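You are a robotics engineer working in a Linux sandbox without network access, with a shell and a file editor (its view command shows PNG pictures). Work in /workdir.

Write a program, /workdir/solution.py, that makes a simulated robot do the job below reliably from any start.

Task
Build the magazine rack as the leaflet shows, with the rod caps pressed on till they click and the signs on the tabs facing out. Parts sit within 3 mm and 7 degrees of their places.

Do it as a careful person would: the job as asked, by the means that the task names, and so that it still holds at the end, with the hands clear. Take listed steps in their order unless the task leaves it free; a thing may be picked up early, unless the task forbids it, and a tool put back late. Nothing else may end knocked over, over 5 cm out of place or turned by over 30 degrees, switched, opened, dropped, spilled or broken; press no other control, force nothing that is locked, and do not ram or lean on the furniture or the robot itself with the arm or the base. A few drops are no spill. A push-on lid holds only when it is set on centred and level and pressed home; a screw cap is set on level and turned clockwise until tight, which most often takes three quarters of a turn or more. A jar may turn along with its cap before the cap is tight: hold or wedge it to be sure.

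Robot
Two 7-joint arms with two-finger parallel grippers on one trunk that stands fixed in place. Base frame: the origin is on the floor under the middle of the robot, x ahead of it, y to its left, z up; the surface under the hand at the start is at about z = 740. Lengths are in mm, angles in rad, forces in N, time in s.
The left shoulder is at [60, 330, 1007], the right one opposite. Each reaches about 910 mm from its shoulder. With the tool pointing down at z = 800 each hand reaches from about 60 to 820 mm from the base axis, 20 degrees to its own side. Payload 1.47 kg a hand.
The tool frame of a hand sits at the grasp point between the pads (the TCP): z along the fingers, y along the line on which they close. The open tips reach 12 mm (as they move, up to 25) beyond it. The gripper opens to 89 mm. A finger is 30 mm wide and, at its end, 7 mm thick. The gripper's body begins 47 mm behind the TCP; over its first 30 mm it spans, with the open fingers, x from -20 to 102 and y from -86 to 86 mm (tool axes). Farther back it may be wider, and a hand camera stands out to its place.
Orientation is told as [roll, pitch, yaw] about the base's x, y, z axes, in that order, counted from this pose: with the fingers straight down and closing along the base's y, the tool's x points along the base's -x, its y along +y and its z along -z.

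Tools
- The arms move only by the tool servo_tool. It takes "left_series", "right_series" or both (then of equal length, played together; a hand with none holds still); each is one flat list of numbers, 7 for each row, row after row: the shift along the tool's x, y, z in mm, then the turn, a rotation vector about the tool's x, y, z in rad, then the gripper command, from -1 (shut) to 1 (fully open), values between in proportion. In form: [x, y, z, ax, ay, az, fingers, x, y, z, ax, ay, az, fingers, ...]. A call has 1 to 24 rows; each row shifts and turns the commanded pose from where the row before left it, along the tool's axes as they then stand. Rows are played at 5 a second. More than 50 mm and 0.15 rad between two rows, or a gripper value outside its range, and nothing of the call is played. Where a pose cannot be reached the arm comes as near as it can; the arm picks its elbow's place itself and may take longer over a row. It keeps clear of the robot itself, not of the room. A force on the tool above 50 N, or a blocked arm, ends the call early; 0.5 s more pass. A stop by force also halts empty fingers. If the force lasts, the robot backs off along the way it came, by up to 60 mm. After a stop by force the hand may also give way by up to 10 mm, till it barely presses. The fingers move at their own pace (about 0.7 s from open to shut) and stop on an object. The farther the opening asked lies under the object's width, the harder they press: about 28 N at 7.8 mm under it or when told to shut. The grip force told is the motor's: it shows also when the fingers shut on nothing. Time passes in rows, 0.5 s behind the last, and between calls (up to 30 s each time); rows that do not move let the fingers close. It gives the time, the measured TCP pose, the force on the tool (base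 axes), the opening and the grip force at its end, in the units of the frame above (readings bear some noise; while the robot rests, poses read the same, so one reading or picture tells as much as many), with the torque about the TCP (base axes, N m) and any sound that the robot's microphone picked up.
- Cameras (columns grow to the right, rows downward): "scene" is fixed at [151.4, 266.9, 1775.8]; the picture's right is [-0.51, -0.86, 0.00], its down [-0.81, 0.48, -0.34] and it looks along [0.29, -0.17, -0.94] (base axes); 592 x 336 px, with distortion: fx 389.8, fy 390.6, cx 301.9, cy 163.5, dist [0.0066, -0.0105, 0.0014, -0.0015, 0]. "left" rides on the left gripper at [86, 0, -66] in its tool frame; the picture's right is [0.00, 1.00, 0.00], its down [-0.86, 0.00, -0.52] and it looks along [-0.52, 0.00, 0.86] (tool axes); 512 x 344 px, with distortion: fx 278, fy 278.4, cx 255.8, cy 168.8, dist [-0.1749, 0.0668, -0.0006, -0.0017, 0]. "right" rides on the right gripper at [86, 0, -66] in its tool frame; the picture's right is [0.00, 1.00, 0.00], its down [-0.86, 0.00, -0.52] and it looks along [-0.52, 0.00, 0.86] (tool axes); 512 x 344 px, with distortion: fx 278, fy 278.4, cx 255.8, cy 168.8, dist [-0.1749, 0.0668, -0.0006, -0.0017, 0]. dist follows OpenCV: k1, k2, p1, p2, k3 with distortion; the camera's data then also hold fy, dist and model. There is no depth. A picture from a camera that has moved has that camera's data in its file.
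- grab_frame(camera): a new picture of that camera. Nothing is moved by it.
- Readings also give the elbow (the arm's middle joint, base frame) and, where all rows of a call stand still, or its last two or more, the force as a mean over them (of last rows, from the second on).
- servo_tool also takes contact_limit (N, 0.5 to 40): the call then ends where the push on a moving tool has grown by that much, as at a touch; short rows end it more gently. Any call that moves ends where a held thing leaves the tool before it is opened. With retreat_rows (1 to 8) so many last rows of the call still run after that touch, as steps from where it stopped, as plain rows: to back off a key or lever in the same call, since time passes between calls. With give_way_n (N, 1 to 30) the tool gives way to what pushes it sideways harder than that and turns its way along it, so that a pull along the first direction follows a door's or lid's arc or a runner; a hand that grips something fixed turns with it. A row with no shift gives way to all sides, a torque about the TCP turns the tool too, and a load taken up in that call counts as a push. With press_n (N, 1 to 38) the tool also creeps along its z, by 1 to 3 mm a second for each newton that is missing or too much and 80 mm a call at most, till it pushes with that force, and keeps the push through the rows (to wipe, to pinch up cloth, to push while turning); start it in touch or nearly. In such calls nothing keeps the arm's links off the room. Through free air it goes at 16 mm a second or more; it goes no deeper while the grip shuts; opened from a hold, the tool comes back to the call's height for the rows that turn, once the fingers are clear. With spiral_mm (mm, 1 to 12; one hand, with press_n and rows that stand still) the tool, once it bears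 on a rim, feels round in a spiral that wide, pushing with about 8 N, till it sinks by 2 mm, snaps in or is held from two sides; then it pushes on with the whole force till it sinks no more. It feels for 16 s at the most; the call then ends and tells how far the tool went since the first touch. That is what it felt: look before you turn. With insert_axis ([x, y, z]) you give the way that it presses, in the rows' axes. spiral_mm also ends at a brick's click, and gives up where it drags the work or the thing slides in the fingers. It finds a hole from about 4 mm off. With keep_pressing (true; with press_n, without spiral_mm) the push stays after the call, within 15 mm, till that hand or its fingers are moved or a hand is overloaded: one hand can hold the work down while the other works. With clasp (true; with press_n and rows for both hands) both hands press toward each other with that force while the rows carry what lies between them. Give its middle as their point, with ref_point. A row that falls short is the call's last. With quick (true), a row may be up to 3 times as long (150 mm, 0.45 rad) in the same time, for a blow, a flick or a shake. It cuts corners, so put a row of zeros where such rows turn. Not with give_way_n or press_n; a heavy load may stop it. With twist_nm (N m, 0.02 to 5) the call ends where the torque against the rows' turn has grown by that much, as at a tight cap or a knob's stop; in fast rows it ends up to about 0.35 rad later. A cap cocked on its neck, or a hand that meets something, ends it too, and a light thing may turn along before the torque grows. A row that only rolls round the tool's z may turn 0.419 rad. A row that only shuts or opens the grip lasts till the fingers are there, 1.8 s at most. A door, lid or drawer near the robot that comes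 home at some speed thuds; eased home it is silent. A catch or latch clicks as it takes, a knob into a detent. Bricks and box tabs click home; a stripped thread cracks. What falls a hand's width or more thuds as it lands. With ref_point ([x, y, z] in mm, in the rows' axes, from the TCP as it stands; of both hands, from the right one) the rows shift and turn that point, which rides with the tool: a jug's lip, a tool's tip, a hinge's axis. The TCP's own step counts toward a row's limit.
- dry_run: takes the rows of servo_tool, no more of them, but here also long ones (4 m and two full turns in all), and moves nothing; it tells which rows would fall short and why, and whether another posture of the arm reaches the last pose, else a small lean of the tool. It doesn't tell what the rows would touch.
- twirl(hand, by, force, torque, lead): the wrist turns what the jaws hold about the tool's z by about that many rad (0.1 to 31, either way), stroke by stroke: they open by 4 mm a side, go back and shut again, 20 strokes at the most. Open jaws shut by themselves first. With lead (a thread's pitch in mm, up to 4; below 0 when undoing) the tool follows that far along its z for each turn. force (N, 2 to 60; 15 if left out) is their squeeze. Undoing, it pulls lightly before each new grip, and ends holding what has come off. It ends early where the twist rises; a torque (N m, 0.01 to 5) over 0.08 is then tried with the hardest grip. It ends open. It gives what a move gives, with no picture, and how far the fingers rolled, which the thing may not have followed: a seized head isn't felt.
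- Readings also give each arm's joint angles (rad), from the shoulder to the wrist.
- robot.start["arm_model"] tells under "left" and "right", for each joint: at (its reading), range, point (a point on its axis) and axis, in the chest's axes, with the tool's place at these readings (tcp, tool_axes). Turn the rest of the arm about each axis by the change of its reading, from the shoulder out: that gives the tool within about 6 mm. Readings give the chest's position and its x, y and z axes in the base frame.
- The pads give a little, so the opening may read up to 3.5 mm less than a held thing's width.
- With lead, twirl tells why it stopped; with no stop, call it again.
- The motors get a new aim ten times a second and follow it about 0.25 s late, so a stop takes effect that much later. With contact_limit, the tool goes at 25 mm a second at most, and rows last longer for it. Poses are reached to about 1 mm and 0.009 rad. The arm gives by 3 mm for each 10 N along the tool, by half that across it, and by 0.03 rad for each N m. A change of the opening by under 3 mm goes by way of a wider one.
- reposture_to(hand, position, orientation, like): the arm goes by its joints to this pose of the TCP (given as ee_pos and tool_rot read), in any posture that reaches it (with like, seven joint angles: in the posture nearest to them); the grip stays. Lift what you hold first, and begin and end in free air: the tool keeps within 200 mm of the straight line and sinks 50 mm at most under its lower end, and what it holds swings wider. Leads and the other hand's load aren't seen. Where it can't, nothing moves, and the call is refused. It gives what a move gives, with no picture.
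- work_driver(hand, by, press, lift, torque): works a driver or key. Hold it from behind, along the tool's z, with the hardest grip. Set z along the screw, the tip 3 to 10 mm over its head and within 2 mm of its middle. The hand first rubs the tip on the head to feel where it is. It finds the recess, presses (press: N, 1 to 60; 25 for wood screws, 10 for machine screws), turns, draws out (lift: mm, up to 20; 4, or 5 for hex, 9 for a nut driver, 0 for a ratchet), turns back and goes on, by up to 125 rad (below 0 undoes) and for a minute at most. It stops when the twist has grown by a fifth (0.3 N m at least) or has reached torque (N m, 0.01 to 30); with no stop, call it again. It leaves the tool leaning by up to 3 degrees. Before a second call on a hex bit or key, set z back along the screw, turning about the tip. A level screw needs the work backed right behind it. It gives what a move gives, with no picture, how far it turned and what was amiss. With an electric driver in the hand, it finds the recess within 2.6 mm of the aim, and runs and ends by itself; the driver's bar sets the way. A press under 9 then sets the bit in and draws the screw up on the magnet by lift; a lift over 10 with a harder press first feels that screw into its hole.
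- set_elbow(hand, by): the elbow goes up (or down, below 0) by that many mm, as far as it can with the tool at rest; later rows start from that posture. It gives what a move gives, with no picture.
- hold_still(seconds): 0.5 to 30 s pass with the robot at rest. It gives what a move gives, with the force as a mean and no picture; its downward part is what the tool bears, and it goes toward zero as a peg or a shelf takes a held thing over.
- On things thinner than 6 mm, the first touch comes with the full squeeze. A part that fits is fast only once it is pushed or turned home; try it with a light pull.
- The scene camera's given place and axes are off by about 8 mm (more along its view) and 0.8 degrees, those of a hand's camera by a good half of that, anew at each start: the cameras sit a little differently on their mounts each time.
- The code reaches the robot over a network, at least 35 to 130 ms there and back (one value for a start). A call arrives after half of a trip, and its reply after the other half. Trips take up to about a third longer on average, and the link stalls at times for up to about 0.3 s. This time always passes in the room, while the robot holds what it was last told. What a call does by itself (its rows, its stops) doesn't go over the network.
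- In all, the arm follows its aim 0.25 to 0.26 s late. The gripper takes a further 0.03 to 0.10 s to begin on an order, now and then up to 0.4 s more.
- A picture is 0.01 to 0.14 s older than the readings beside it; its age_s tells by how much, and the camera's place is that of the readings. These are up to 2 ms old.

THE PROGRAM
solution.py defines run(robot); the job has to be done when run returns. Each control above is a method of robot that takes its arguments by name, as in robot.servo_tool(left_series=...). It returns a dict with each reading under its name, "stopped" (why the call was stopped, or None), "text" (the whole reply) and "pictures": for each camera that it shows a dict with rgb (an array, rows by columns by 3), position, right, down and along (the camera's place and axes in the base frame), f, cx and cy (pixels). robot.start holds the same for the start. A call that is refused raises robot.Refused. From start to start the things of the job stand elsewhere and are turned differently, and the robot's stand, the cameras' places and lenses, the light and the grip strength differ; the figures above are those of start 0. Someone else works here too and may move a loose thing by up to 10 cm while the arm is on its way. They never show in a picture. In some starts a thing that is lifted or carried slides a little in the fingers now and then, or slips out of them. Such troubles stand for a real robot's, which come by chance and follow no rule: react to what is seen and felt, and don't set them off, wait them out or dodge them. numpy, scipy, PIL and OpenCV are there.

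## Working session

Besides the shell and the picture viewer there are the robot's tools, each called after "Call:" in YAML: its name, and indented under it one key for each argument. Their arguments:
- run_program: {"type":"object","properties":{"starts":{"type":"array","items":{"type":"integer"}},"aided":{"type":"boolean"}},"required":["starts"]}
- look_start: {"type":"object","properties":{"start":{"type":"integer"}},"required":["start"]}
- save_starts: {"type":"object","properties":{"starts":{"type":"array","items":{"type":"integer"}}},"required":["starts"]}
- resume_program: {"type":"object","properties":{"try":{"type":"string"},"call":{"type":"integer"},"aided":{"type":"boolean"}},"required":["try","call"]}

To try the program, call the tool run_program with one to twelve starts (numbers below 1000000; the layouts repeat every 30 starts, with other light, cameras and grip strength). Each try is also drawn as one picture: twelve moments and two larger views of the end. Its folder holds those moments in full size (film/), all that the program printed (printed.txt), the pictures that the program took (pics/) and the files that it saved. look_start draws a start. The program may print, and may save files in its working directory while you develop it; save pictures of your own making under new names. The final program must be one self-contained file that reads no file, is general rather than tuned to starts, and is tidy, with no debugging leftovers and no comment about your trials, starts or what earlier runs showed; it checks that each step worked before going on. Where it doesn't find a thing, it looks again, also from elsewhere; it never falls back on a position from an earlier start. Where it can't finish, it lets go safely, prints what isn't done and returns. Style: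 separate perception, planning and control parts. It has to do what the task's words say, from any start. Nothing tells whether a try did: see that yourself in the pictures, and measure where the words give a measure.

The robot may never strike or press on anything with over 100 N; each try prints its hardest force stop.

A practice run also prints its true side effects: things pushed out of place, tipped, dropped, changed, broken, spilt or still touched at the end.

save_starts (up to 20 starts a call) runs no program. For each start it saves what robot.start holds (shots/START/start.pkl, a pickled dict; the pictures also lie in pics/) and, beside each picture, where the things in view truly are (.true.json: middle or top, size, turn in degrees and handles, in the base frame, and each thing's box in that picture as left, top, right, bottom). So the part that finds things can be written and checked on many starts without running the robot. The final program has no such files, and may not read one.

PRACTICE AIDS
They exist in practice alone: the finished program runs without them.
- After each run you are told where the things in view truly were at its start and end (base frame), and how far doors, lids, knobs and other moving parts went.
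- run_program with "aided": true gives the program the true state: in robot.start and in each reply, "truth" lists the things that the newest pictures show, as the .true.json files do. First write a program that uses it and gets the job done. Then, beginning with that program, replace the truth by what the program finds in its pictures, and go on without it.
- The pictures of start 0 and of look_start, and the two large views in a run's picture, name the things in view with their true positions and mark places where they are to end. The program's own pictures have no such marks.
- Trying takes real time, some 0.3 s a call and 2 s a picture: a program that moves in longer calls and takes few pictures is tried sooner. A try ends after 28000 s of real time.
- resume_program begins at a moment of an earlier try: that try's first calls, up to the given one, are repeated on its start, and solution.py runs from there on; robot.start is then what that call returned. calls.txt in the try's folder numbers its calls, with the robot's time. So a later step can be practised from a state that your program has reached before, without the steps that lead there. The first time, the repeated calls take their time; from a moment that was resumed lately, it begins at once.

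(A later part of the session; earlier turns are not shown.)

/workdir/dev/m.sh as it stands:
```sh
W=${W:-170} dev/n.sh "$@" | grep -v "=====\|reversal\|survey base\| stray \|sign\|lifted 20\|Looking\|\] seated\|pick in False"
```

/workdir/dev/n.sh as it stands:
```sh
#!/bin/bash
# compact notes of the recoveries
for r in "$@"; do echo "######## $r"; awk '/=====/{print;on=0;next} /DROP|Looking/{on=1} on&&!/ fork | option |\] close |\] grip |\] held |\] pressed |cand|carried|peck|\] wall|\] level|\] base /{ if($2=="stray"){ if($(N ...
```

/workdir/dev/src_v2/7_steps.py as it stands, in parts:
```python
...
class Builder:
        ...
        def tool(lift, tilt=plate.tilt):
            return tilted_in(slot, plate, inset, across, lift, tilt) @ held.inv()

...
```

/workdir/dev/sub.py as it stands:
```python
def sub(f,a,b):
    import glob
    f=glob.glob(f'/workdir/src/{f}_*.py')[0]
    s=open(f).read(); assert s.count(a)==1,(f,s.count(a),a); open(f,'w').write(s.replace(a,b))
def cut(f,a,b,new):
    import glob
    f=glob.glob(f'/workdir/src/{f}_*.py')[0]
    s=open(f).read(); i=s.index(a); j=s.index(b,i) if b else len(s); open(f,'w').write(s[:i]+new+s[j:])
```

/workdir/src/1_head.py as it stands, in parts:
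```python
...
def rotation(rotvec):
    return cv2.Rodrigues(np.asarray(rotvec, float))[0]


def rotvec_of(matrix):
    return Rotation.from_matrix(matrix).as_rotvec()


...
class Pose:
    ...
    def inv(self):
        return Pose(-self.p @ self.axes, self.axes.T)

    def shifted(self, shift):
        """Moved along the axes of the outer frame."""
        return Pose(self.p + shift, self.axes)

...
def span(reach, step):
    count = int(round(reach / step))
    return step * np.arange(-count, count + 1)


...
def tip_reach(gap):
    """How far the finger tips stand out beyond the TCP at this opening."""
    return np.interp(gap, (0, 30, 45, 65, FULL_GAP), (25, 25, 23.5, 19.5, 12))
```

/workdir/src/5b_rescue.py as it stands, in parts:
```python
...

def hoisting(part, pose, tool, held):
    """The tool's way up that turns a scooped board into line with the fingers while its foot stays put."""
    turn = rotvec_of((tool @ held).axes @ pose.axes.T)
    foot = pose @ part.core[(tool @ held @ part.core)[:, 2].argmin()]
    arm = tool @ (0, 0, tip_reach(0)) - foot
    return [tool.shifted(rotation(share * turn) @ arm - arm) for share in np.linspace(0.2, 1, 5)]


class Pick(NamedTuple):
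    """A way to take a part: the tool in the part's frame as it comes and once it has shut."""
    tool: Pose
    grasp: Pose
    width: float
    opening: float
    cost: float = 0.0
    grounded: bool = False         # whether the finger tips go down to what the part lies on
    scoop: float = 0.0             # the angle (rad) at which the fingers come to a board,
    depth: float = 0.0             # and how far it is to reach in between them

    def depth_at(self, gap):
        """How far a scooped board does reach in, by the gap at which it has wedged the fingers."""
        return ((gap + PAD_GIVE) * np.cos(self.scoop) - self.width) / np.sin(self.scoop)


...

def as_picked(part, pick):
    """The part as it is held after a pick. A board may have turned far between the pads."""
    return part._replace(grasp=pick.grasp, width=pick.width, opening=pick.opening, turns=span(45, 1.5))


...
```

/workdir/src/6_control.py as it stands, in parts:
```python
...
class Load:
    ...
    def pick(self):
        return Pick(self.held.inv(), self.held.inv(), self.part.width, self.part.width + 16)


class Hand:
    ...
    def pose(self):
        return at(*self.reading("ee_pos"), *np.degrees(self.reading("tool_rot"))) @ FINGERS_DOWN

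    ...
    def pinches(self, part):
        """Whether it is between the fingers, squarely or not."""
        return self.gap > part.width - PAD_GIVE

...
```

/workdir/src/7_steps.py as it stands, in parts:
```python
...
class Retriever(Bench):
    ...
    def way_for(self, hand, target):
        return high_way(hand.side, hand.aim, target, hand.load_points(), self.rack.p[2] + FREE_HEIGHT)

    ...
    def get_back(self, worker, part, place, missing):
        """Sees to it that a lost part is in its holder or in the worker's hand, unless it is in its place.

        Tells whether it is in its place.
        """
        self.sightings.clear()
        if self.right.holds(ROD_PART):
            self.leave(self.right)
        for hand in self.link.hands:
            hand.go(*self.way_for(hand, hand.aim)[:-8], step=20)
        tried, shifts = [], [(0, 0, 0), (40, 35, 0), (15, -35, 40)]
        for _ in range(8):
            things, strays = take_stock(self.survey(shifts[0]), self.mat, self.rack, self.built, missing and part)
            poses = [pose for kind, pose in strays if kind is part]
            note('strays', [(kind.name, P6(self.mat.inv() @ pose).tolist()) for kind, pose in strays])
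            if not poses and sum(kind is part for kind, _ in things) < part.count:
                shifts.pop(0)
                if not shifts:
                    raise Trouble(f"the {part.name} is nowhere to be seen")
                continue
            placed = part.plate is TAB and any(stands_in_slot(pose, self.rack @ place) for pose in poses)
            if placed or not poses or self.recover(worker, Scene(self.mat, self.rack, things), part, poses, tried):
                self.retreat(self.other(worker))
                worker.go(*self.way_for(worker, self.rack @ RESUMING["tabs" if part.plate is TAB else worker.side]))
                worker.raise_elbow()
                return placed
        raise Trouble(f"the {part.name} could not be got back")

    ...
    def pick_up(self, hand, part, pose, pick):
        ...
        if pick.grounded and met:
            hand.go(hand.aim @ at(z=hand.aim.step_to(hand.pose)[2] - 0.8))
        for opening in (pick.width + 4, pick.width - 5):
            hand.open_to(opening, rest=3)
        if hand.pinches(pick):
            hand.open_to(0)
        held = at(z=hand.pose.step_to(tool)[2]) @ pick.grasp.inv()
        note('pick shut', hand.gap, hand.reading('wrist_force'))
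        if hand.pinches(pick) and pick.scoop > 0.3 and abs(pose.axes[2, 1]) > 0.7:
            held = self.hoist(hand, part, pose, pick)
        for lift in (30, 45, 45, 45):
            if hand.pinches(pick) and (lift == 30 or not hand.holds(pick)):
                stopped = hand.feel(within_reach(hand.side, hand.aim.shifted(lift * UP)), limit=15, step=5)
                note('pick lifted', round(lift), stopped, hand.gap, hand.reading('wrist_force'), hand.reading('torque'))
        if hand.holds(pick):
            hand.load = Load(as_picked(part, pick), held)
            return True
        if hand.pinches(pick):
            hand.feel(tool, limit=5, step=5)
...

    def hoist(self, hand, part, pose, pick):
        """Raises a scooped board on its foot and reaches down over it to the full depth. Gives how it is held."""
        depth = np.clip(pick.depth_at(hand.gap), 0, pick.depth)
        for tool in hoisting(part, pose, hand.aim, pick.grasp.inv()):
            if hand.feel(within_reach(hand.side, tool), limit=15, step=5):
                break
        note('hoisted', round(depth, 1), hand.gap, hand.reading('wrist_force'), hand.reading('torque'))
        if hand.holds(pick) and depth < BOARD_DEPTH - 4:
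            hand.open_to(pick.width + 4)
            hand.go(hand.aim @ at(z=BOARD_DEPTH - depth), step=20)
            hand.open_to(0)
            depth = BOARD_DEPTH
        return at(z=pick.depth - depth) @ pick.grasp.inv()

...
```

```bash
cd /workdir && cat > /tmp/e2.py <<'EOF'
exec(open('dev/sub.py').read())
sub('7',"self.way_for(hand, hand.aim)[:-8]","self.way_for(hand, hand.aim)[:-1]")
sub('5b','''    return part._replace(grasp=pick.grasp, width=pick.width, opening=pick.opening, turns=span(45, 1.5))''','''    return part._replace(grasp=pick.grasp, width=pick.width, opening=pick.opening,
                         turns=span(45, 1.5), play=(2, 1.5, 2, 1, 1, 1))''')
sub('7','''        if hand.pinches(pick) and pick.scoop > 0.3 and abs(pose.axes[2, 1]) > 0.7:
            held = self.hoist(hand, part, pose, pick)
''','''        if hand.pinches(pick) and (arc := hoisting(part, pose, hand.aim, pick)):
            held = self.hoist(hand, pick, arc)
''')
sub('7',"def hoist(self, hand, part, pose, pick):","def hoist(self, hand, pick, arc):")
sub('7',"for tool in hoisting(part, pose, hand.aim, pick.grasp.inv()):","for tool in arc:")
cut('5b',"def hoisting(","class Pick(","")
sub('5b','''def as_picked(''','''def hoisting(part, pose, tool, pick):
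    """The tool's way up that turns a board, if it lies low, into line with the fingers while its foot stays put."""
    aligned = tool @ pick.grasp.inv()
    turn = rotvec_of(aligned.axes @ pose.axes.T)
    arm = tool @ (0, 0, tip_reach(0)) - pose @ part.core[(aligned @ part.core)[:, 2].argmin()]
    arc = [tool.shifted(rotation(share * turn) @ arm - arm) for share in np.linspace(0.2, 1, 5)]
    return arc if pick.scoop and abs(pose.axes[2, 1]) > 0.7 and arc[-1].p[2] > tool.p[2] + 20 else []


def as_picked(''')
EOF
python3 /tmp/e2.py; cat dev/mksurv.py dev/ts.py; python3 dev/mksurv.py 035_start4 035_start5 035_start29 036_start43 036_start41; ls dev/surv | grep "035\|036" | tr '\n' ' '; dev/m.sh 035_start4 | cut -c1-150
```

```text
# python3 dev/mksurv.py run... : caches the surveys of runs
exec(open('/workdir/dev/off.py').read())
import re
from multiprocessing import Pool
def one(run):
    log,V,rack,mat=calibrated_grey(run); N=open(f'runs/{run}/notes.txt').read().split('\n'); step=None; out=[]; R=rack; last=0
    for l in N:
        m=re.match(r'\[(\d+)\] (.*)',l)
        if not m: continue
        c,t=int(m[1]),m[2]
        if t.startswith('====='): step=t[6:]
        ks=None
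        if t.startswith('survey base'):
            ks=[k for k in sorted(V) if k<=c][-(18 if 'tab' in step else 11):]
        if t.startswith('LOST'): ks=[k for k in sorted(V) if k>c]
        if ks:
            vs=[V[k] for k in ks]
            for v in vs: v._slopes={}; v.rgb=v.rgb.astype(np.float16)
            pickle.dump((vs,rack,mat,step),open(f'dev/surv/{run}_{c}.pk','wb')); out.append(f'{run}_{c} {step} {len(vs)}')
    return out
for o in Pool(2).map(one,sys.argv[1:]): print(*o,sep='; ')
# python3 dev/ts.py [-v] [-p] names : take_stock over cached surveys
exec(open('/workdir/dev/off.py').read())
from multiprocessing import Pool
VERB='-v' in sys.argv; PICKS='-p' in sys.argv
def one(name):
    global note
    out=[]; note=lambda *a: out.append(' '.join(map(str,a))) if VERB and 'cand' not in a[0] else 0
    vs,mat,rack,built,step=survey(name); t=time.time()
    things,strays=take_stock(vs,mat,rack,built,None)
    line=f'{name} {step.name} {time.time()-t:.0f}s lack {sum(p.count for p in KIT)-len(things)} '+' '.join(f'{k.name[:3]}{P6(mat.inv()@p).round().astype(int).tolist()}' for k,p in strays)
    if PICKS:
        for k,p in strays:
            t=time.time(); w='right' if k is ROD_PART or (k.plate is TAB and rack.p[1]>=135) else 'left'
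            old=[]
            for side,_,pk in islice(ranked_picks(Scene(mat,rack,things),k,[p],w),60):
                if is_near(p@pk.tool,old,40,.14) or len(old)>3: continue
                old.append(p@pk.tool); c=pk.cost
                tl=p@pk.tool; line+=f"\n     {c:.1f} {side} grasp {P6(pk.grasp@FINGERS_DOWN).round()} open {pk.opening:.0f} axis {tl.axes[:,2]} at {(mat.inv()@tl.p).round()} {time.time()-t:.1f}s"
    c=strays[0][1]@strays[0][0].middle if strays else rack.p
    v=nearest_views(vs,c,1)[0]
    return '\n'.join([line]+out),draw(v,[(k.whole,p) for k,p in strays],s=1,label=name)
names=[a for a in sys.argv[1:] if a[0]!='-']
names=[os.path.basename(f)[:-3] for n in names for f in sorted(glob.glob(f'dev/surv/{n}.pk'))]
R=Pool(2).map(one,names,1)
for t,_ in R: print(t)
pack([i for _,i in R],4)
035_start4_85 divider 1 11; 035_start4_192 divider 2 11; 035_start4_229 divider 2 11; 035_start4_266 divider 2 11
035_start5_80 divider 1 11; 035_start5_165 divider 2 11; 035_start5_261 divider 3 11; 035_start5_320 divider 3 11; 035_start5_434 end board 1 11; 035_start5_504 end board 1 11; 035_start5_541 end board 1 11; 035_start5_579 end board 1 11
035_start29_172 end board 1 11; 035_start29_231 end board 1 11; 035_start29_286 end board 1 11; 035_start29_374 end board 2 11; 035_start29_439 end board 2 11; 035_start29_489 end board 2 11; 035_start29_536 end board 2 11; 035_start29_586 end board 2 11; 035_start29_655 end board 2 11; 035_start29_729 end board 2 11; 035_start29_792 end board 2 11
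036_start43_83 divider 1 11; 036_start43_185 divider 1 11; 036_start43_267 divider 1 11; 036_start43_368 divider 1 11; 036_start43_405 divider 1 11; 036_start43_497 divider 1 11; 036_start43_615 divider 3 11; 036_start43_1004 green tab 18
036_start41_175 end board 1 11; 036_start41_261 end board 2 11; 036_start41_317 end board 2 11
035_start29_172.pk 035_start29_231.pk 035_start29_286.pk 035_start29_374.pk 035_start29_439.pk 035_start29_489.pk 035_start29_536.pk 035_start29_586.pk 035_start29_655.pk 035_start29_729.pk 035_start29_792.pk 035_start4_192.pk 035_start4_229.pk 035_start4_266.pk 035_start4_85.pk 035_start5_165.pk 035_start5_261.pk 035_start5_320.pk 035_start5_434.pk 035_start5_504.pk 035_start5_541.pk 035_start5_579.pk 035_start5_80.pk 036_start41_175.pk 036_start41_261.pk 036_start41_317.pk 036_start43_1004.pk 036_start43_185.pk 036_start43_267.pk 036_start43_368.pk 036_start43_405.pk 036_start43_497.pk 036_start43_615.pk 036_start43_83.pk ######## 035_start4
[43] DROP divider [478.75 49.97 847.25 -0.06 -0.07 0.09]
[85] strays [('divider', [11.91, 38.04, 22.21, -81.59, 0.08, -0.04])]
[87] pick right after 0 grasp [-130. 0. 85. -180. 90. 0.] open 40 axis [ 0.79 0.09 -0.61] at [-111. 121. 45.]
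[95] pick shut 20.3 [-1.5, 0.0, 1.9]
[97] pick lifted 150 False 6.1 [-0.3, 0.2, -1.1] [0.04, 0.09, -0.03]
[99] handover right 0 [ 0. 0. 132.5 0. 0. 180. ] [ 400. -253.35 1172.29 -0. 45. -90. ] [ 400. -127.14 1113.25 0. -45. -90. ]
[106] taken False [ 0.21 0.37 -0.18 0.17 -0.13 -0. ] 6.2 [-1.1, 0.6, -0.9] [0.01, -0.01, -0.06]
[120] afresh [-0.08 0. 0.62 -0. -0.15 0. ] 6.2
[150] DROP divider [468.55 227.75 923.96 -0.29 0.02 -0.02]
[192] lacking divider 1
[192] strays []
[229] lacking divider 1
[229] strays []
[266] lacking divider 1
[266] strays []
[266] Stopped at: divider 2, since the divider is nowhere to be seen.
```

```bash
cd /workdir; ls; wc -l src/*; cat build.sh; ls dev dev/surv | head -120
```

```text
__pycache__
build.sh
dev
pics
runs
shots
solution.py
src
start0
survey.py
   123 src/1_head.py
    68 src/2_kit.py
   260 src/3_vision.py
   313 src/4_things.py
   292 src/4b_strays.py
   227 src/5_plan.py
   241 src/5b_rescue.py
   174 src/6_control.py
   771 src/7_steps.py
  2469 total
#!/bin/bash
# build.sh ["python line"]  -> solution.py with dev hooks
{ cat $(LC_ALL=C ls src/[1-9]*.py); echo; echo "$1"; cat dev/hook.py; } > solution.py
python3 -m py_compile solution.py
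dev:
cal0.py
cal1.py
cal2.py
colourset.py
ex1.py
ex2.py
ex3.py
ex4.py
ex5.py
ex6.py
hook.py
kin.py
layouts.pk
lib0.py
m.sh
meas.py
mksurv.py
mont.py
n.sh
off.py
reach.py
replay.py
src_v1
src_v2
src_v3
src_v4
src_v5
src_v6
src_v7
stats.py
sub.py
surv
t1.py
ts.py
vis0.py

dev/surv:
031_start0_50.pk
031_start10_157.pk
031_start1_74.pk
031_start2_158.pk
031_start3_126.pk
031_start4_43.pk
031_start6_74.pk
031_start7_72.pk
032_start0_160.pk
032_start0_208.pk
032_start0_78.pk
032_start2_126.pk
032_start2_174.pk
032_start2_222.pk
032_start2_266.pk
032_start2_307.pk
032_start2_346.pk
032_start2_384.pk
032_start2_422.pk
032_start2_78.pk
032_start3_126.pk
032_start3_164.pk
032_start3_260.pk
032_start3_78.pk
032_start6_135.pk
032_start6_172.pk
032_start6_280.pk
032_start6_323.pk
032_start6_366.pk
032_start6_409.pk
032_start6_452.pk
032_start6_71.pk
033_start0_220.pk
033_start0_316.pk
033_start0_407.pk
033_start0_466.pk
033_start0_518.pk
033_start0_570.pk
033_start0_622.pk
033_start2_228.pk
033_start2_290.pk
033_start3_223.pk
033_start3_282.pk
033_start3_341.pk
033_start3_394.pk
033_start4_102.pk
033_start4_128.pk
033_start4_154.pk
035_start29_172.pk
035_start29_231.pk
035_start29_286.pk
035_start29_374.pk
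035_start29_439.pk
035_start29_489.pk
035_start29_536.pk
035_start29_586.pk
035_start29_655.pk
035_start29_729.pk
035_start29_792.pk
035_start4_192.pk
035_start4_229.pk
035_start4_266.pk
035_start4_85.pk
035_start5_165.pk
035_start5_261.pk
035_start5_320.pk
035_start5_434.pk
035_start5_504.pk
035_start5_541.pk
035_start5_579.pk
035_start5_80.pk
036_start41_175.pk
036_start41_261.pk
036_start41_317.pk
036_start43_1004.pk
036_start43_185.pk
036_start43_267.pk
036_start43_368.pk
036_start43_405.pk
036_start43_497.pk
036_start43_615.pk
036_start43_83.pk
```

```bash
cd /workdir; cat src/1_head.py src/2_kit.py src/3_vision.py
```

```text
"""Builds the magazine rack of the leaflet: dividers, end boards, tie rods, rod caps and season tabs.

Lengths are in mm and forces in N; angles are in degrees unless they are rotation vectors.
The rack's frame lies in the middle of the base's top face: x along the slots, away from the tabs,
y to the left, z up.
"""
from functools import cache, cached_property, partial
from heapq import heappop, heappush
from itertools import chain, islice, product
from typing import Callable, NamedTuple

import cv2
import numpy as np
from scipy import ndimage
from scipy.spatial import ConvexHull, KDTree, distance_matrix
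from scipy.spatial.transform import Rotation


class Trouble(Exception):
    """A step could not be done."""


class Lost(Trouble):
    """A part has left the fingers."""


class Missing(Lost):
    """A part is not to be had from its holder."""


# ---------------------------------------------------------------------------------------------
# Geometry
# ---------------------------------------------------------------------------------------------

def rotation(rotvec):
    return cv2.Rodrigues(np.asarray(rotvec, float))[0]


def rotvec_of(matrix):
    return Rotation.from_matrix(matrix).as_rotvec()


def unit(vectors):
    return vectors / np.maximum(np.linalg.norm(vectors, axis=-1, keepdims=True), 1e-9)


class Pose:
    """A place with its axes. `a @ b` chains poses, `a @ points` carries points along."""

    def __init__(self, p=(0, 0, 0), axes=np.eye(3)):
        self.p = np.array(p, float)
        self.axes = np.array(axes, float)

    def __matmul__(self, other):
        if isinstance(other, Pose):
            return Pose(self @ other.p, self.axes @ other.axes)
        return np.asarray(other, float) @ self.axes.T + self.p

    def inv(self):
        return Pose(-self.p @ self.axes, self.axes.T)

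    def shifted(self, shift):
        """Moved along the axes of the outer frame."""
        return Pose(self.p + shift, self.axes)

    def nudged(self, step):
        """Moved by a shift and a rotation vector in its own axes."""
        return self @ Pose(step[:3], rotation(step[3:6]))

    def step_to(self, other):
        """The shift and rotation vector, in its own axes, that lead to the other pose."""
        between = self.inv() @ other
        return np.r_[between.p, rotvec_of(between.axes)]

    @property
    def yaw(self):
        return np.degrees(np.arctan2(-self.axes[0, 1], self.axes[1, 1]))


def at(x=0.0, y=0.0, z=0.0, roll=0.0, pitch=0.0, yaw=0.0):
    return Pose((x, y, z), Rotation.from_euler("xyz", (roll, pitch, yaw), degrees=True).as_matrix())


def distance(a, b):
    return np.linalg.norm(a.p - b.p)


def between(start, end, count):
    way = start.step_to(end)
    return [start.nudged(way * (k + 1) / count) for k in range(count)]


def angle_between(a, b):
    return np.degrees(np.arccos(np.clip(unit(a) @ unit(b), -1, 1)))


def grid(xs=(0,), ys=(0,), zs=(0,)):
    return np.stack(np.meshgrid(xs, ys, zs, indexing="ij"), -1).reshape(-1, 3).astype(float)


def filled(low, high, step):
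    """Points that fill a box. One with no extent along an axis has them in its middle."""
    return grid(*(np.linspace(a, b, int((b - a) / step) + 2) if b > a else [(a + b) / 2] for a, b in zip(low, high)))


def span(reach, step):
    count = int(round(reach / step))
    return step * np.arange(-count, count + 1)


UP = np.array([0, 0, 1.0])
FINGERS_DOWN = Pose(axes=np.diag([-1.0, 1.0, -1.0]))
CAMERA_MOUNT = Pose((86.3, 0, -66), np.array([[0, 1, 0], [-0.85574, 0, -0.5174], [-0.5174, 0, 0.85574]]).T)
FULL_GAP = 89.0
PAD_GIVE = 3.5                     # the gap may read so much less than a held thing's width
TABLE_Z = 740.0


def tip_reach(gap):
    """How far the finger tips stand out beyond the TCP at this opening."""
    return np.interp(gap, (0, 30, 45, 65, FULL_GAP), (25, 25, 23.5, 19.5, 12))


# ---------------------------------------------------------------------------------------------
# The kit and its leaflet
# ---------------------------------------------------------------------------------------------

MAT_Z = TABLE_Z + 9                # top of the project board
MAT_SIZE = (330.0, 774.0)
FORKS = range(163, 356, 48)        # the y of the forks in which the kit holds its boards
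# The holders on it as (x, y, length, width, height): tab rail, board forks, cap chocks and rod rests.
TAB_RAIL = (-110, -260, 14, 232, 10)
HOLDERS = ([(x, y, 30, 19, 16) for x in (-80, 80) for y in FORKS]
           + [TAB_RAIL]
           + [(x, y, 6, 26, 6) for x in (-38, -12) for y in (-219, -299)]
           + [(x, y, 22, 10, 22) for x in (50, 120) for y in (-200, -331)])
BASE_SIZE = (300.0, 210.0, 20.0)
SLOT_PITCH = 42.0
SLOT_X, SLOT_SIZE = 12.0, (251.2, 7.2)
TAB_SLOT_X, TAB_SLOT_SIZE = -134.1, (5.0, 33.2)
SLOT_DEPTH = 10.0


class Plate(NamedTuple):
    """A flat part. Its frame lies in the middle of its lower edge: x along it, y across, z up."""
    name: str
    thickness: float
    half_outline: tuple            # (x, z) from the lower corner round to the middle of the top
    tilt: float = 2.5              # with which it is dipped into its slot, one corner first,
    inset: float = 4.0             # how far from the slot's end,
    last_tilt: float = 0.0         # and the tilt that it keeps until it is let go

    @property
    def length(self):
        return 2 * self.half_outline[0][0]

    @property
    def height(self):
        return self.half_outline[-1][1]

    @property
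    def outline(self):
        return [*self.half_outline, *((-x, z) for x, z in self.half_outline[-2::-1])]

    def top_at(self, x):
        return np.interp(np.abs(x), *np.transpose(self.half_outline[:0:-1]))


DIVIDER = Plate("divider", 6.0, ((125, 0), (125, 111), (121, 121), (111, 125), (0, 125)))
END_BOARD = Plate("end board", 6.0, ((125, 0), (125, 118), (120, 127), (97, 141), (50, 156), (0, 160)))
# A tab stays tilted away from its left neighbour, which leaves room for the finger between them.
TAB = Plate("tab", 4.0, ((16, 0), (16, 36), (12, 40), (0, 40)), tilt=13, inset=2, last_tilt=7)
SIGN_Z = 22.0                      # the middle of a tab's sign
HOLE_X, HOLE_Z = 112.0, 85.0       # the rod holes in a board's frame
HOLE_RADIUS = 4.5

# Round parts as (y, radius) along their axis. A rod's frame lies under its head, y toward its tip;
# a cap's lies in its mouth, y toward its closed end.
ROD_LENGTH = 190.0
ROD_SHAFT = ((0, 4), (ROD_LENGTH - 4, 4), (ROD_LENGTH, 1.6))
ROD_HEAD = ((-20, 8), (-19, 10), (-17, 11), (-3, 11), (-1, 10), (0, 8))
CAP_BODY = ((0, 10), (1, 11), (18, 11), (21, 10), (22, 8))
CAP_BORE_DEPTH = 13.0
ROD_REST = 18.0                    # how high the kit holds a rod's axis over the project board

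# The leaflet's steps; slots count from the middle one to the left.
DIVIDER_SLOTS = (1, 0, -1)
END_BOARD_SLOTS = (-2, 2)
TABS_FROM_LEFT = ("green", "pink", "yellow", "blue")


# ---------------------------------------------------------------------------------------------
# Perception: cameras and the fitting of outlines
# ---------------------------------------------------------------------------------------------

BRIGHT = np.float32([0.5, 0.4, 0.1])
LUMA = np.float32([0.3, 0.59, 0.11])
GAMMA = 2.2
GOOD_FIT = 0.6                     # the share of an outline that lies on edges when the thing is found,
FAIR_FIT = 0.4                     # and the share that will do where it is known to be


class Camera:
    """A hand camera, with what is known of the errors in its given place and of its colour cast."""

    def __init__(self):
        self.mount_error = np.zeros(6)
        self.offsets = []
        self.grey = np.ones(3, np.float32)

    def note_offset(self, given_tool, read_tool):
        self.offsets.append(np.r_[given_tool.p - read_tool.p, rotvec_of(given_tool.axes @ read_tool.axes.T)])

    def tool_pose(self, given_tool):
        offset = np.median(self.offsets, axis=0)
        return Pose(given_tool.p - offset[:3], rotation(-offset[3:]) @ given_tool.axes)


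class View:
    """One picture of a hand camera."""

    def __init__(self, picture, camera, read_tool, gap):
        self.rgb = picture["rgb"].astype(np.float32) / camera.grey
        self.focal = np.array([picture["f"], picture.get("fy", picture["f"])])
        self.centre = np.array([picture["cx"], picture["cy"]])
        self.distortion = picture.get("dist", np.zeros(5))
        axes = np.array([picture["right"], picture["down"], picture["along"]]).T
        self.given_tool = Pose(picture["position"], rotation(rotvec_of(axes))) @ CAMERA_MOUNT.inv()
        self.camera = camera
        camera.note_offset(self.given_tool, read_tool)
        self.update()
        self.free = self._free_of_fingers(gap)
        self._slopes = {}

    def update(self):
        self.tool = self.camera.tool_pose(self.given_tool)
        self.pose = (self.tool @ CAMERA_MOUNT).nudged(self.camera.mount_error)

    def _free_of_fingers(self, gap):
        covered = np.ones(self.rgb.shape[:2], np.uint8)
        covered[5:-5, 5:-5] = 0
        tip = tip_reach(gap) - 1.3
        for sections in (((0, 0, 8), (17, 0, 9)), ((17, 0, 13), (40, -1, 14)), ((36, -1, 18), (62, -gap / 6, 34))):
            corners = np.array([(x, gap / 2 + y, tip - back) for back, *ys in sections for y in ys for x in (-16, 17)])
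            for side in (1, -1):
                pixels = self.project(self.tool @ (corners * (1, side, 1)))
                cv2.fillConvexPoly(covered, cv2.convexHull(np.round(pixels).astype(np.int32)), 1)
        return 1 - cv2.dilate(covered, np.ones((5, 5), np.uint8))

    def project(self, points, pose=None):
        """Pixels of points in the base frame."""
        local = (pose or self.pose).inv() @ points
        depth = np.maximum(local[..., 2], 1e-3)
        x, y = np.clip(local[..., 0] / depth, -2, 2), np.clip(local[..., 1] / depth, -2, 2)
        k1, k2, p1, p2, k3 = self.distortion
        r2 = x * x + y * y
        gain = 1 + r2 * (k1 + r2 * (k2 + r2 * k3))
        u = x * gain + 2 * p1 * x * y + p2 * (r2 + 2 * x * x)
        v = y * gain + 2 * p2 * x * y + p1 * (r2 + 2 * y * y)
        return np.stack([u, v], -1) * self.focal + self.centre

    def on_plane(self, pixel, plane):
        """The point of a plane that a pixel shows, in the plane's frame."""
        lens = np.array([[self.focal[0], 0, self.centre[0]], [0, self.focal[1], self.centre[1]], [0, 0, 1]])
        flat = cv2.undistortPoints(np.float64(pixel).reshape(1, 1, 2), lens, np.float64(self.distortion))
        eye = plane.inv() @ self.pose
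        ray = eye.axes @ np.r_[flat.ravel(), 1]
        return eye.p - ray * eye.p[2] / min(ray[2], -1e-3)

    @staticmethod
    def sample(image, pixels, how=cv2.INTER_LINEAR):
        flat = pixels.reshape(-1, 2).astype(np.float32)
        table = np.resize(flat, (len(flat) // 256 + 1, 256, 2))
        values = cv2.remap(image, table, None, how, borderMode=cv2.BORDER_REPLICATE)
        return values.reshape(-1, *image.shape[2:])[:len(flat)].reshape(*pixels.shape[:-1], *image.shape[2:])

    def shows(self, pixels):
        return self.sample(self.free, pixels, cv2.INTER_NEAREST) > 0

    def colours(self, points):
        """The colours at those of the points that are in view."""
        pixels = self.project(points)
        return self.sample(self.rgb, pixels)[self.shows(pixels)]

    def from_above(self, plane, xs, ys):
        """The picture as it falls on a plane's grid (rows along x), and where it is valid."""
        pixels = self.project(plane @ grid(xs, ys)).reshape(len(xs), len(ys), 2)
        return self.sample(self.rgb, pixels), self.shows(pixels)

    def layers(self, tint):
        return self.rgb if tint is None else (self.rgb @ np.float32(tint))[..., None]

    def slopes(self, tint):
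        """Change per pixel to the right and downward, as a share of the brightness there."""
        key = None if tint is None else tuple(tint)
        if key not in self._slopes:
            smooth = cv2.GaussianBlur(self.layers(tint), (0, 0), 0.8).reshape(*self.free.shape, -1)
            level = cv2.GaussianBlur(self.rgb @ BRIGHT, (0, 0), 2)[..., None] + 15
            self._slopes[key] = [np.gradient(smooth, axis=axis) / level for axis in (1, 0)]
        return self._slopes[key]

    @cached_property
    def steepness(self):
        return np.linalg.norm(self.slopes(None), axis=(0, -1))


class Outline(NamedTuple):
    """Short pieces of edge: where they lie, which way they run and which way is outside."""
    points: np.ndarray
    along: np.ndarray
    outward: np.ndarray

    def placed(self, pose):
        return Outline(pose @ self.points, self.along @ pose.axes.T, self.outward @ pose.axes.T)

    def only(self, keep):
        return Outline(*(part[keep] for part in self))

    def seen_in(self, view):
        """Pixels, directions and outward normals in a picture."""
        pixels = view.project(self.points)
        along = unit(view.project(self.points + 0.5 * self.along) - pixels)
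        normal = along[:, ::-1] * (1, -1)
        outside = ((view.project(self.points + 0.5 * self.outward) - pixels) * normal).sum(1)
        return pixels, along, normal * np.where(outside < 0, -1, 1)[:, None]


def joined(outlines):
    return Outline(*(np.concatenate(parts) for parts in zip(*outlines)))


def edge(a, b, outward, step):
    a, b = np.array(a, float), np.array(b, float)
    count = max(1, int(round(np.linalg.norm(b - a) / step)))
    share = (np.arange(count)[:, None] + 0.5) / count
    return Outline(a + share * (b - a), np.tile(unit(b - a), (count, 1)), np.tile(outward, (count, 1)).astype(float))


def silhouette(vertices, eye, step):
    """The outline of a convex body as seen from a point."""
    middle = vertices.mean(0)
    forward = unit(middle - eye)
    across = np.linalg.svd(forward[None])[2][1:]
    rays = vertices - eye
    ring = vertices[ConvexHull(rays @ across.T / np.maximum(rays @ forward, 1)[:, None]).vertices]
    pieces = []
    for a, b in zip(ring, np.roll(ring, -1, 0)):
        outward = unit(np.cross(b - a, a - eye))
        pieces.append(edge(a, b, outward * np.sign(outward @ (a - middle)), step))
    return joined(pieces)


class Shape(NamedTuple):
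    """How a thing looks: its outline for an eye in its frame, and a tint that is stronger inside it."""
    outline: Callable
    tint: object = None

    def placed(self, pose, view):
        return self.outline(pose.inv() @ view.pose.p).placed(pose)


class Found(NamedTuple):
    pose: Pose
    quality: float


def edge_strength(view, shape, pose, shifts):
    """How well the outline lies on edges of the picture, for each of many shifts of the pose."""
    outline = shape.placed(pose, view)
    _, along, normal = outline.seen_in(view)
    pixels = view.project(outline.points + shifts[:, None])
    right, down = (view.sample(slope, pixels) for slope in view.slopes(shape.tint))
    across = right * normal[:, :1] + down * normal[:, 1:]
    lengthwise = np.linalg.norm(right * along[:, :1] + down * along[:, 1:], axis=-1)
    across = np.linalg.norm(across, axis=-1) if shape.tint is None else -across[..., 0]
    strength = np.maximum(across - lengthwise, 0)
    shown = view.shows(pixels)
    return (shown * strength / (strength + 0.06)).sum(1) / np.maximum(shown.sum(1), max(0.5 * shown.shape[1], 1))


def search(views, shape, poses, shifts):
    """For each shift (in the poses' own axes), the best of the poses; the best fitting come first."""
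    scores = np.array([np.mean([edge_strength(view, shape, pose, shifts @ pose.axes.T) for view in views], axis=0)
                       for pose in poses])
    best = scores.max(0)
    for index in np.argsort(-best):
        yield Found(poses[scores[:, index].argmax()] @ Pose(shifts[index]), best[index])


def nearby_edges(view, outline, tint, reach):
    """The edges of a picture within so many pixels of an outline: pixels, normals, found, in view."""
    pixels, along, normal = outline.seen_in(view)
    offsets = span(reach + 2, 0.5)
    line = pixels[:, None] + normal[:, None] * offsets[:, None]
    strip = np.stack([line + side * along[:, None] for side in (-1, 0, 1)])
    colours = view.sample(view.rgb, strip, cv2.INTER_CUBIC).mean(0)
    level = (colours @ BRIGHT).mean(1)
    if reach < 3 and (tint is None or tint is BRIGHT):     # a lens blurs linear light, so edges lie true in that
        scale = level[:, None, None] + 5
        colours = scale / GAMMA * (np.maximum(colours, 0) / scale) ** GAMMA
    slope = 2 * ndimage.gaussian_filter1d(colours, 1.2, axis=1, order=1, mode="nearest")
    slope = np.linalg.norm(slope, axis=-1) / 1.7 if tint is None else -slope @ np.float32(tint)
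    before, here, after = slope[:, 3:-5], slope[:, 4:-4], slope[:, 5:-3]
    peaks = np.where((here >= before) & (here > after), here, 0)
    pick = np.arange(len(pixels)), np.argmax(peaks * np.exp(-0.5 * (offsets[4:-4] / reach) ** 2), axis=1)
    bend = np.minimum(before[pick] - 2 * here[pick] + after[pick], -1e-6)
    offset = offsets[4:-4][pick[1]] + 0.25 * np.clip((before[pick] - after[pick]) / bend, -2, 2)
    shown = view.shows(pixels)
    found = shown & (peaks[pick] > 1.5 + 0.02 * level)
    return pixels + normal * offset[:, None], normal, found, shown


def solve(misses, start, slack, softness, worth=60):
    """Robust least squares on misses in pixels, with each unknown held near 0 by its slack.

    Neighbouring misses err alike, so together they count as no more than `worth` measurements.
    """
    values = start.copy()
    base = misses(values)
    if len(base) < 4:
        return values
    nudges = np.minimum(slack, 1) * 1e-2
    slopes = np.stack([(misses(values + step) - base) / size for step, size in zip(np.diag(nudges), nudges)], 1)
    trust = min(1.0, worth / len(base)) / 0.25 ** 2
    for _ in range(8):
        miss = base + slopes @ (values - start)
        weighted = slopes.T * (trust / (1 + (miss / softness) ** 2))
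        values = values - np.linalg.solve(weighted @ slopes + np.diag(slack ** -2.0),
                                          weighted @ miss + values / slack ** 2)
    return values


def fit(views, shape, guess, slack, reaches=(4, 2.5, 1.5)):
    """Lays a shape on the pictures' edges. The slack is how far off the guess may be (mm and degrees)."""
    slack = np.r_[slack[:3], np.radians(slack[3:]), 0.2] + 1e-4
    values = np.zeros(7)
    for reach in reaches:
        pose = guess.nudged(values)
        outlines = [shape.outline(pose.inv() @ view.pose.p) for view in views]
        edges = [nearby_edges(view, outline.placed(pose), shape.tint, reach) for view, outline in zip(views, outlines)]

        def misses(trial):
            moved = guess.nudged(trial)
            return np.concatenate([((view.project(moved @ outline.points) - pixels) * normal).sum(1)[found] + trial[6]
                                   for view, outline, (pixels, normal, found, _) in zip(views, outlines, edges)])

        values = solve(misses, values, slack, softness=reach / 4)
    expected = sum(max(shown.sum(), 0.4 * len(shown)) for *_, shown in edges)
    return Found(guess.nudged(values), np.sum(np.abs(misses(values)) < 0.7) / max(expected, 1))
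```

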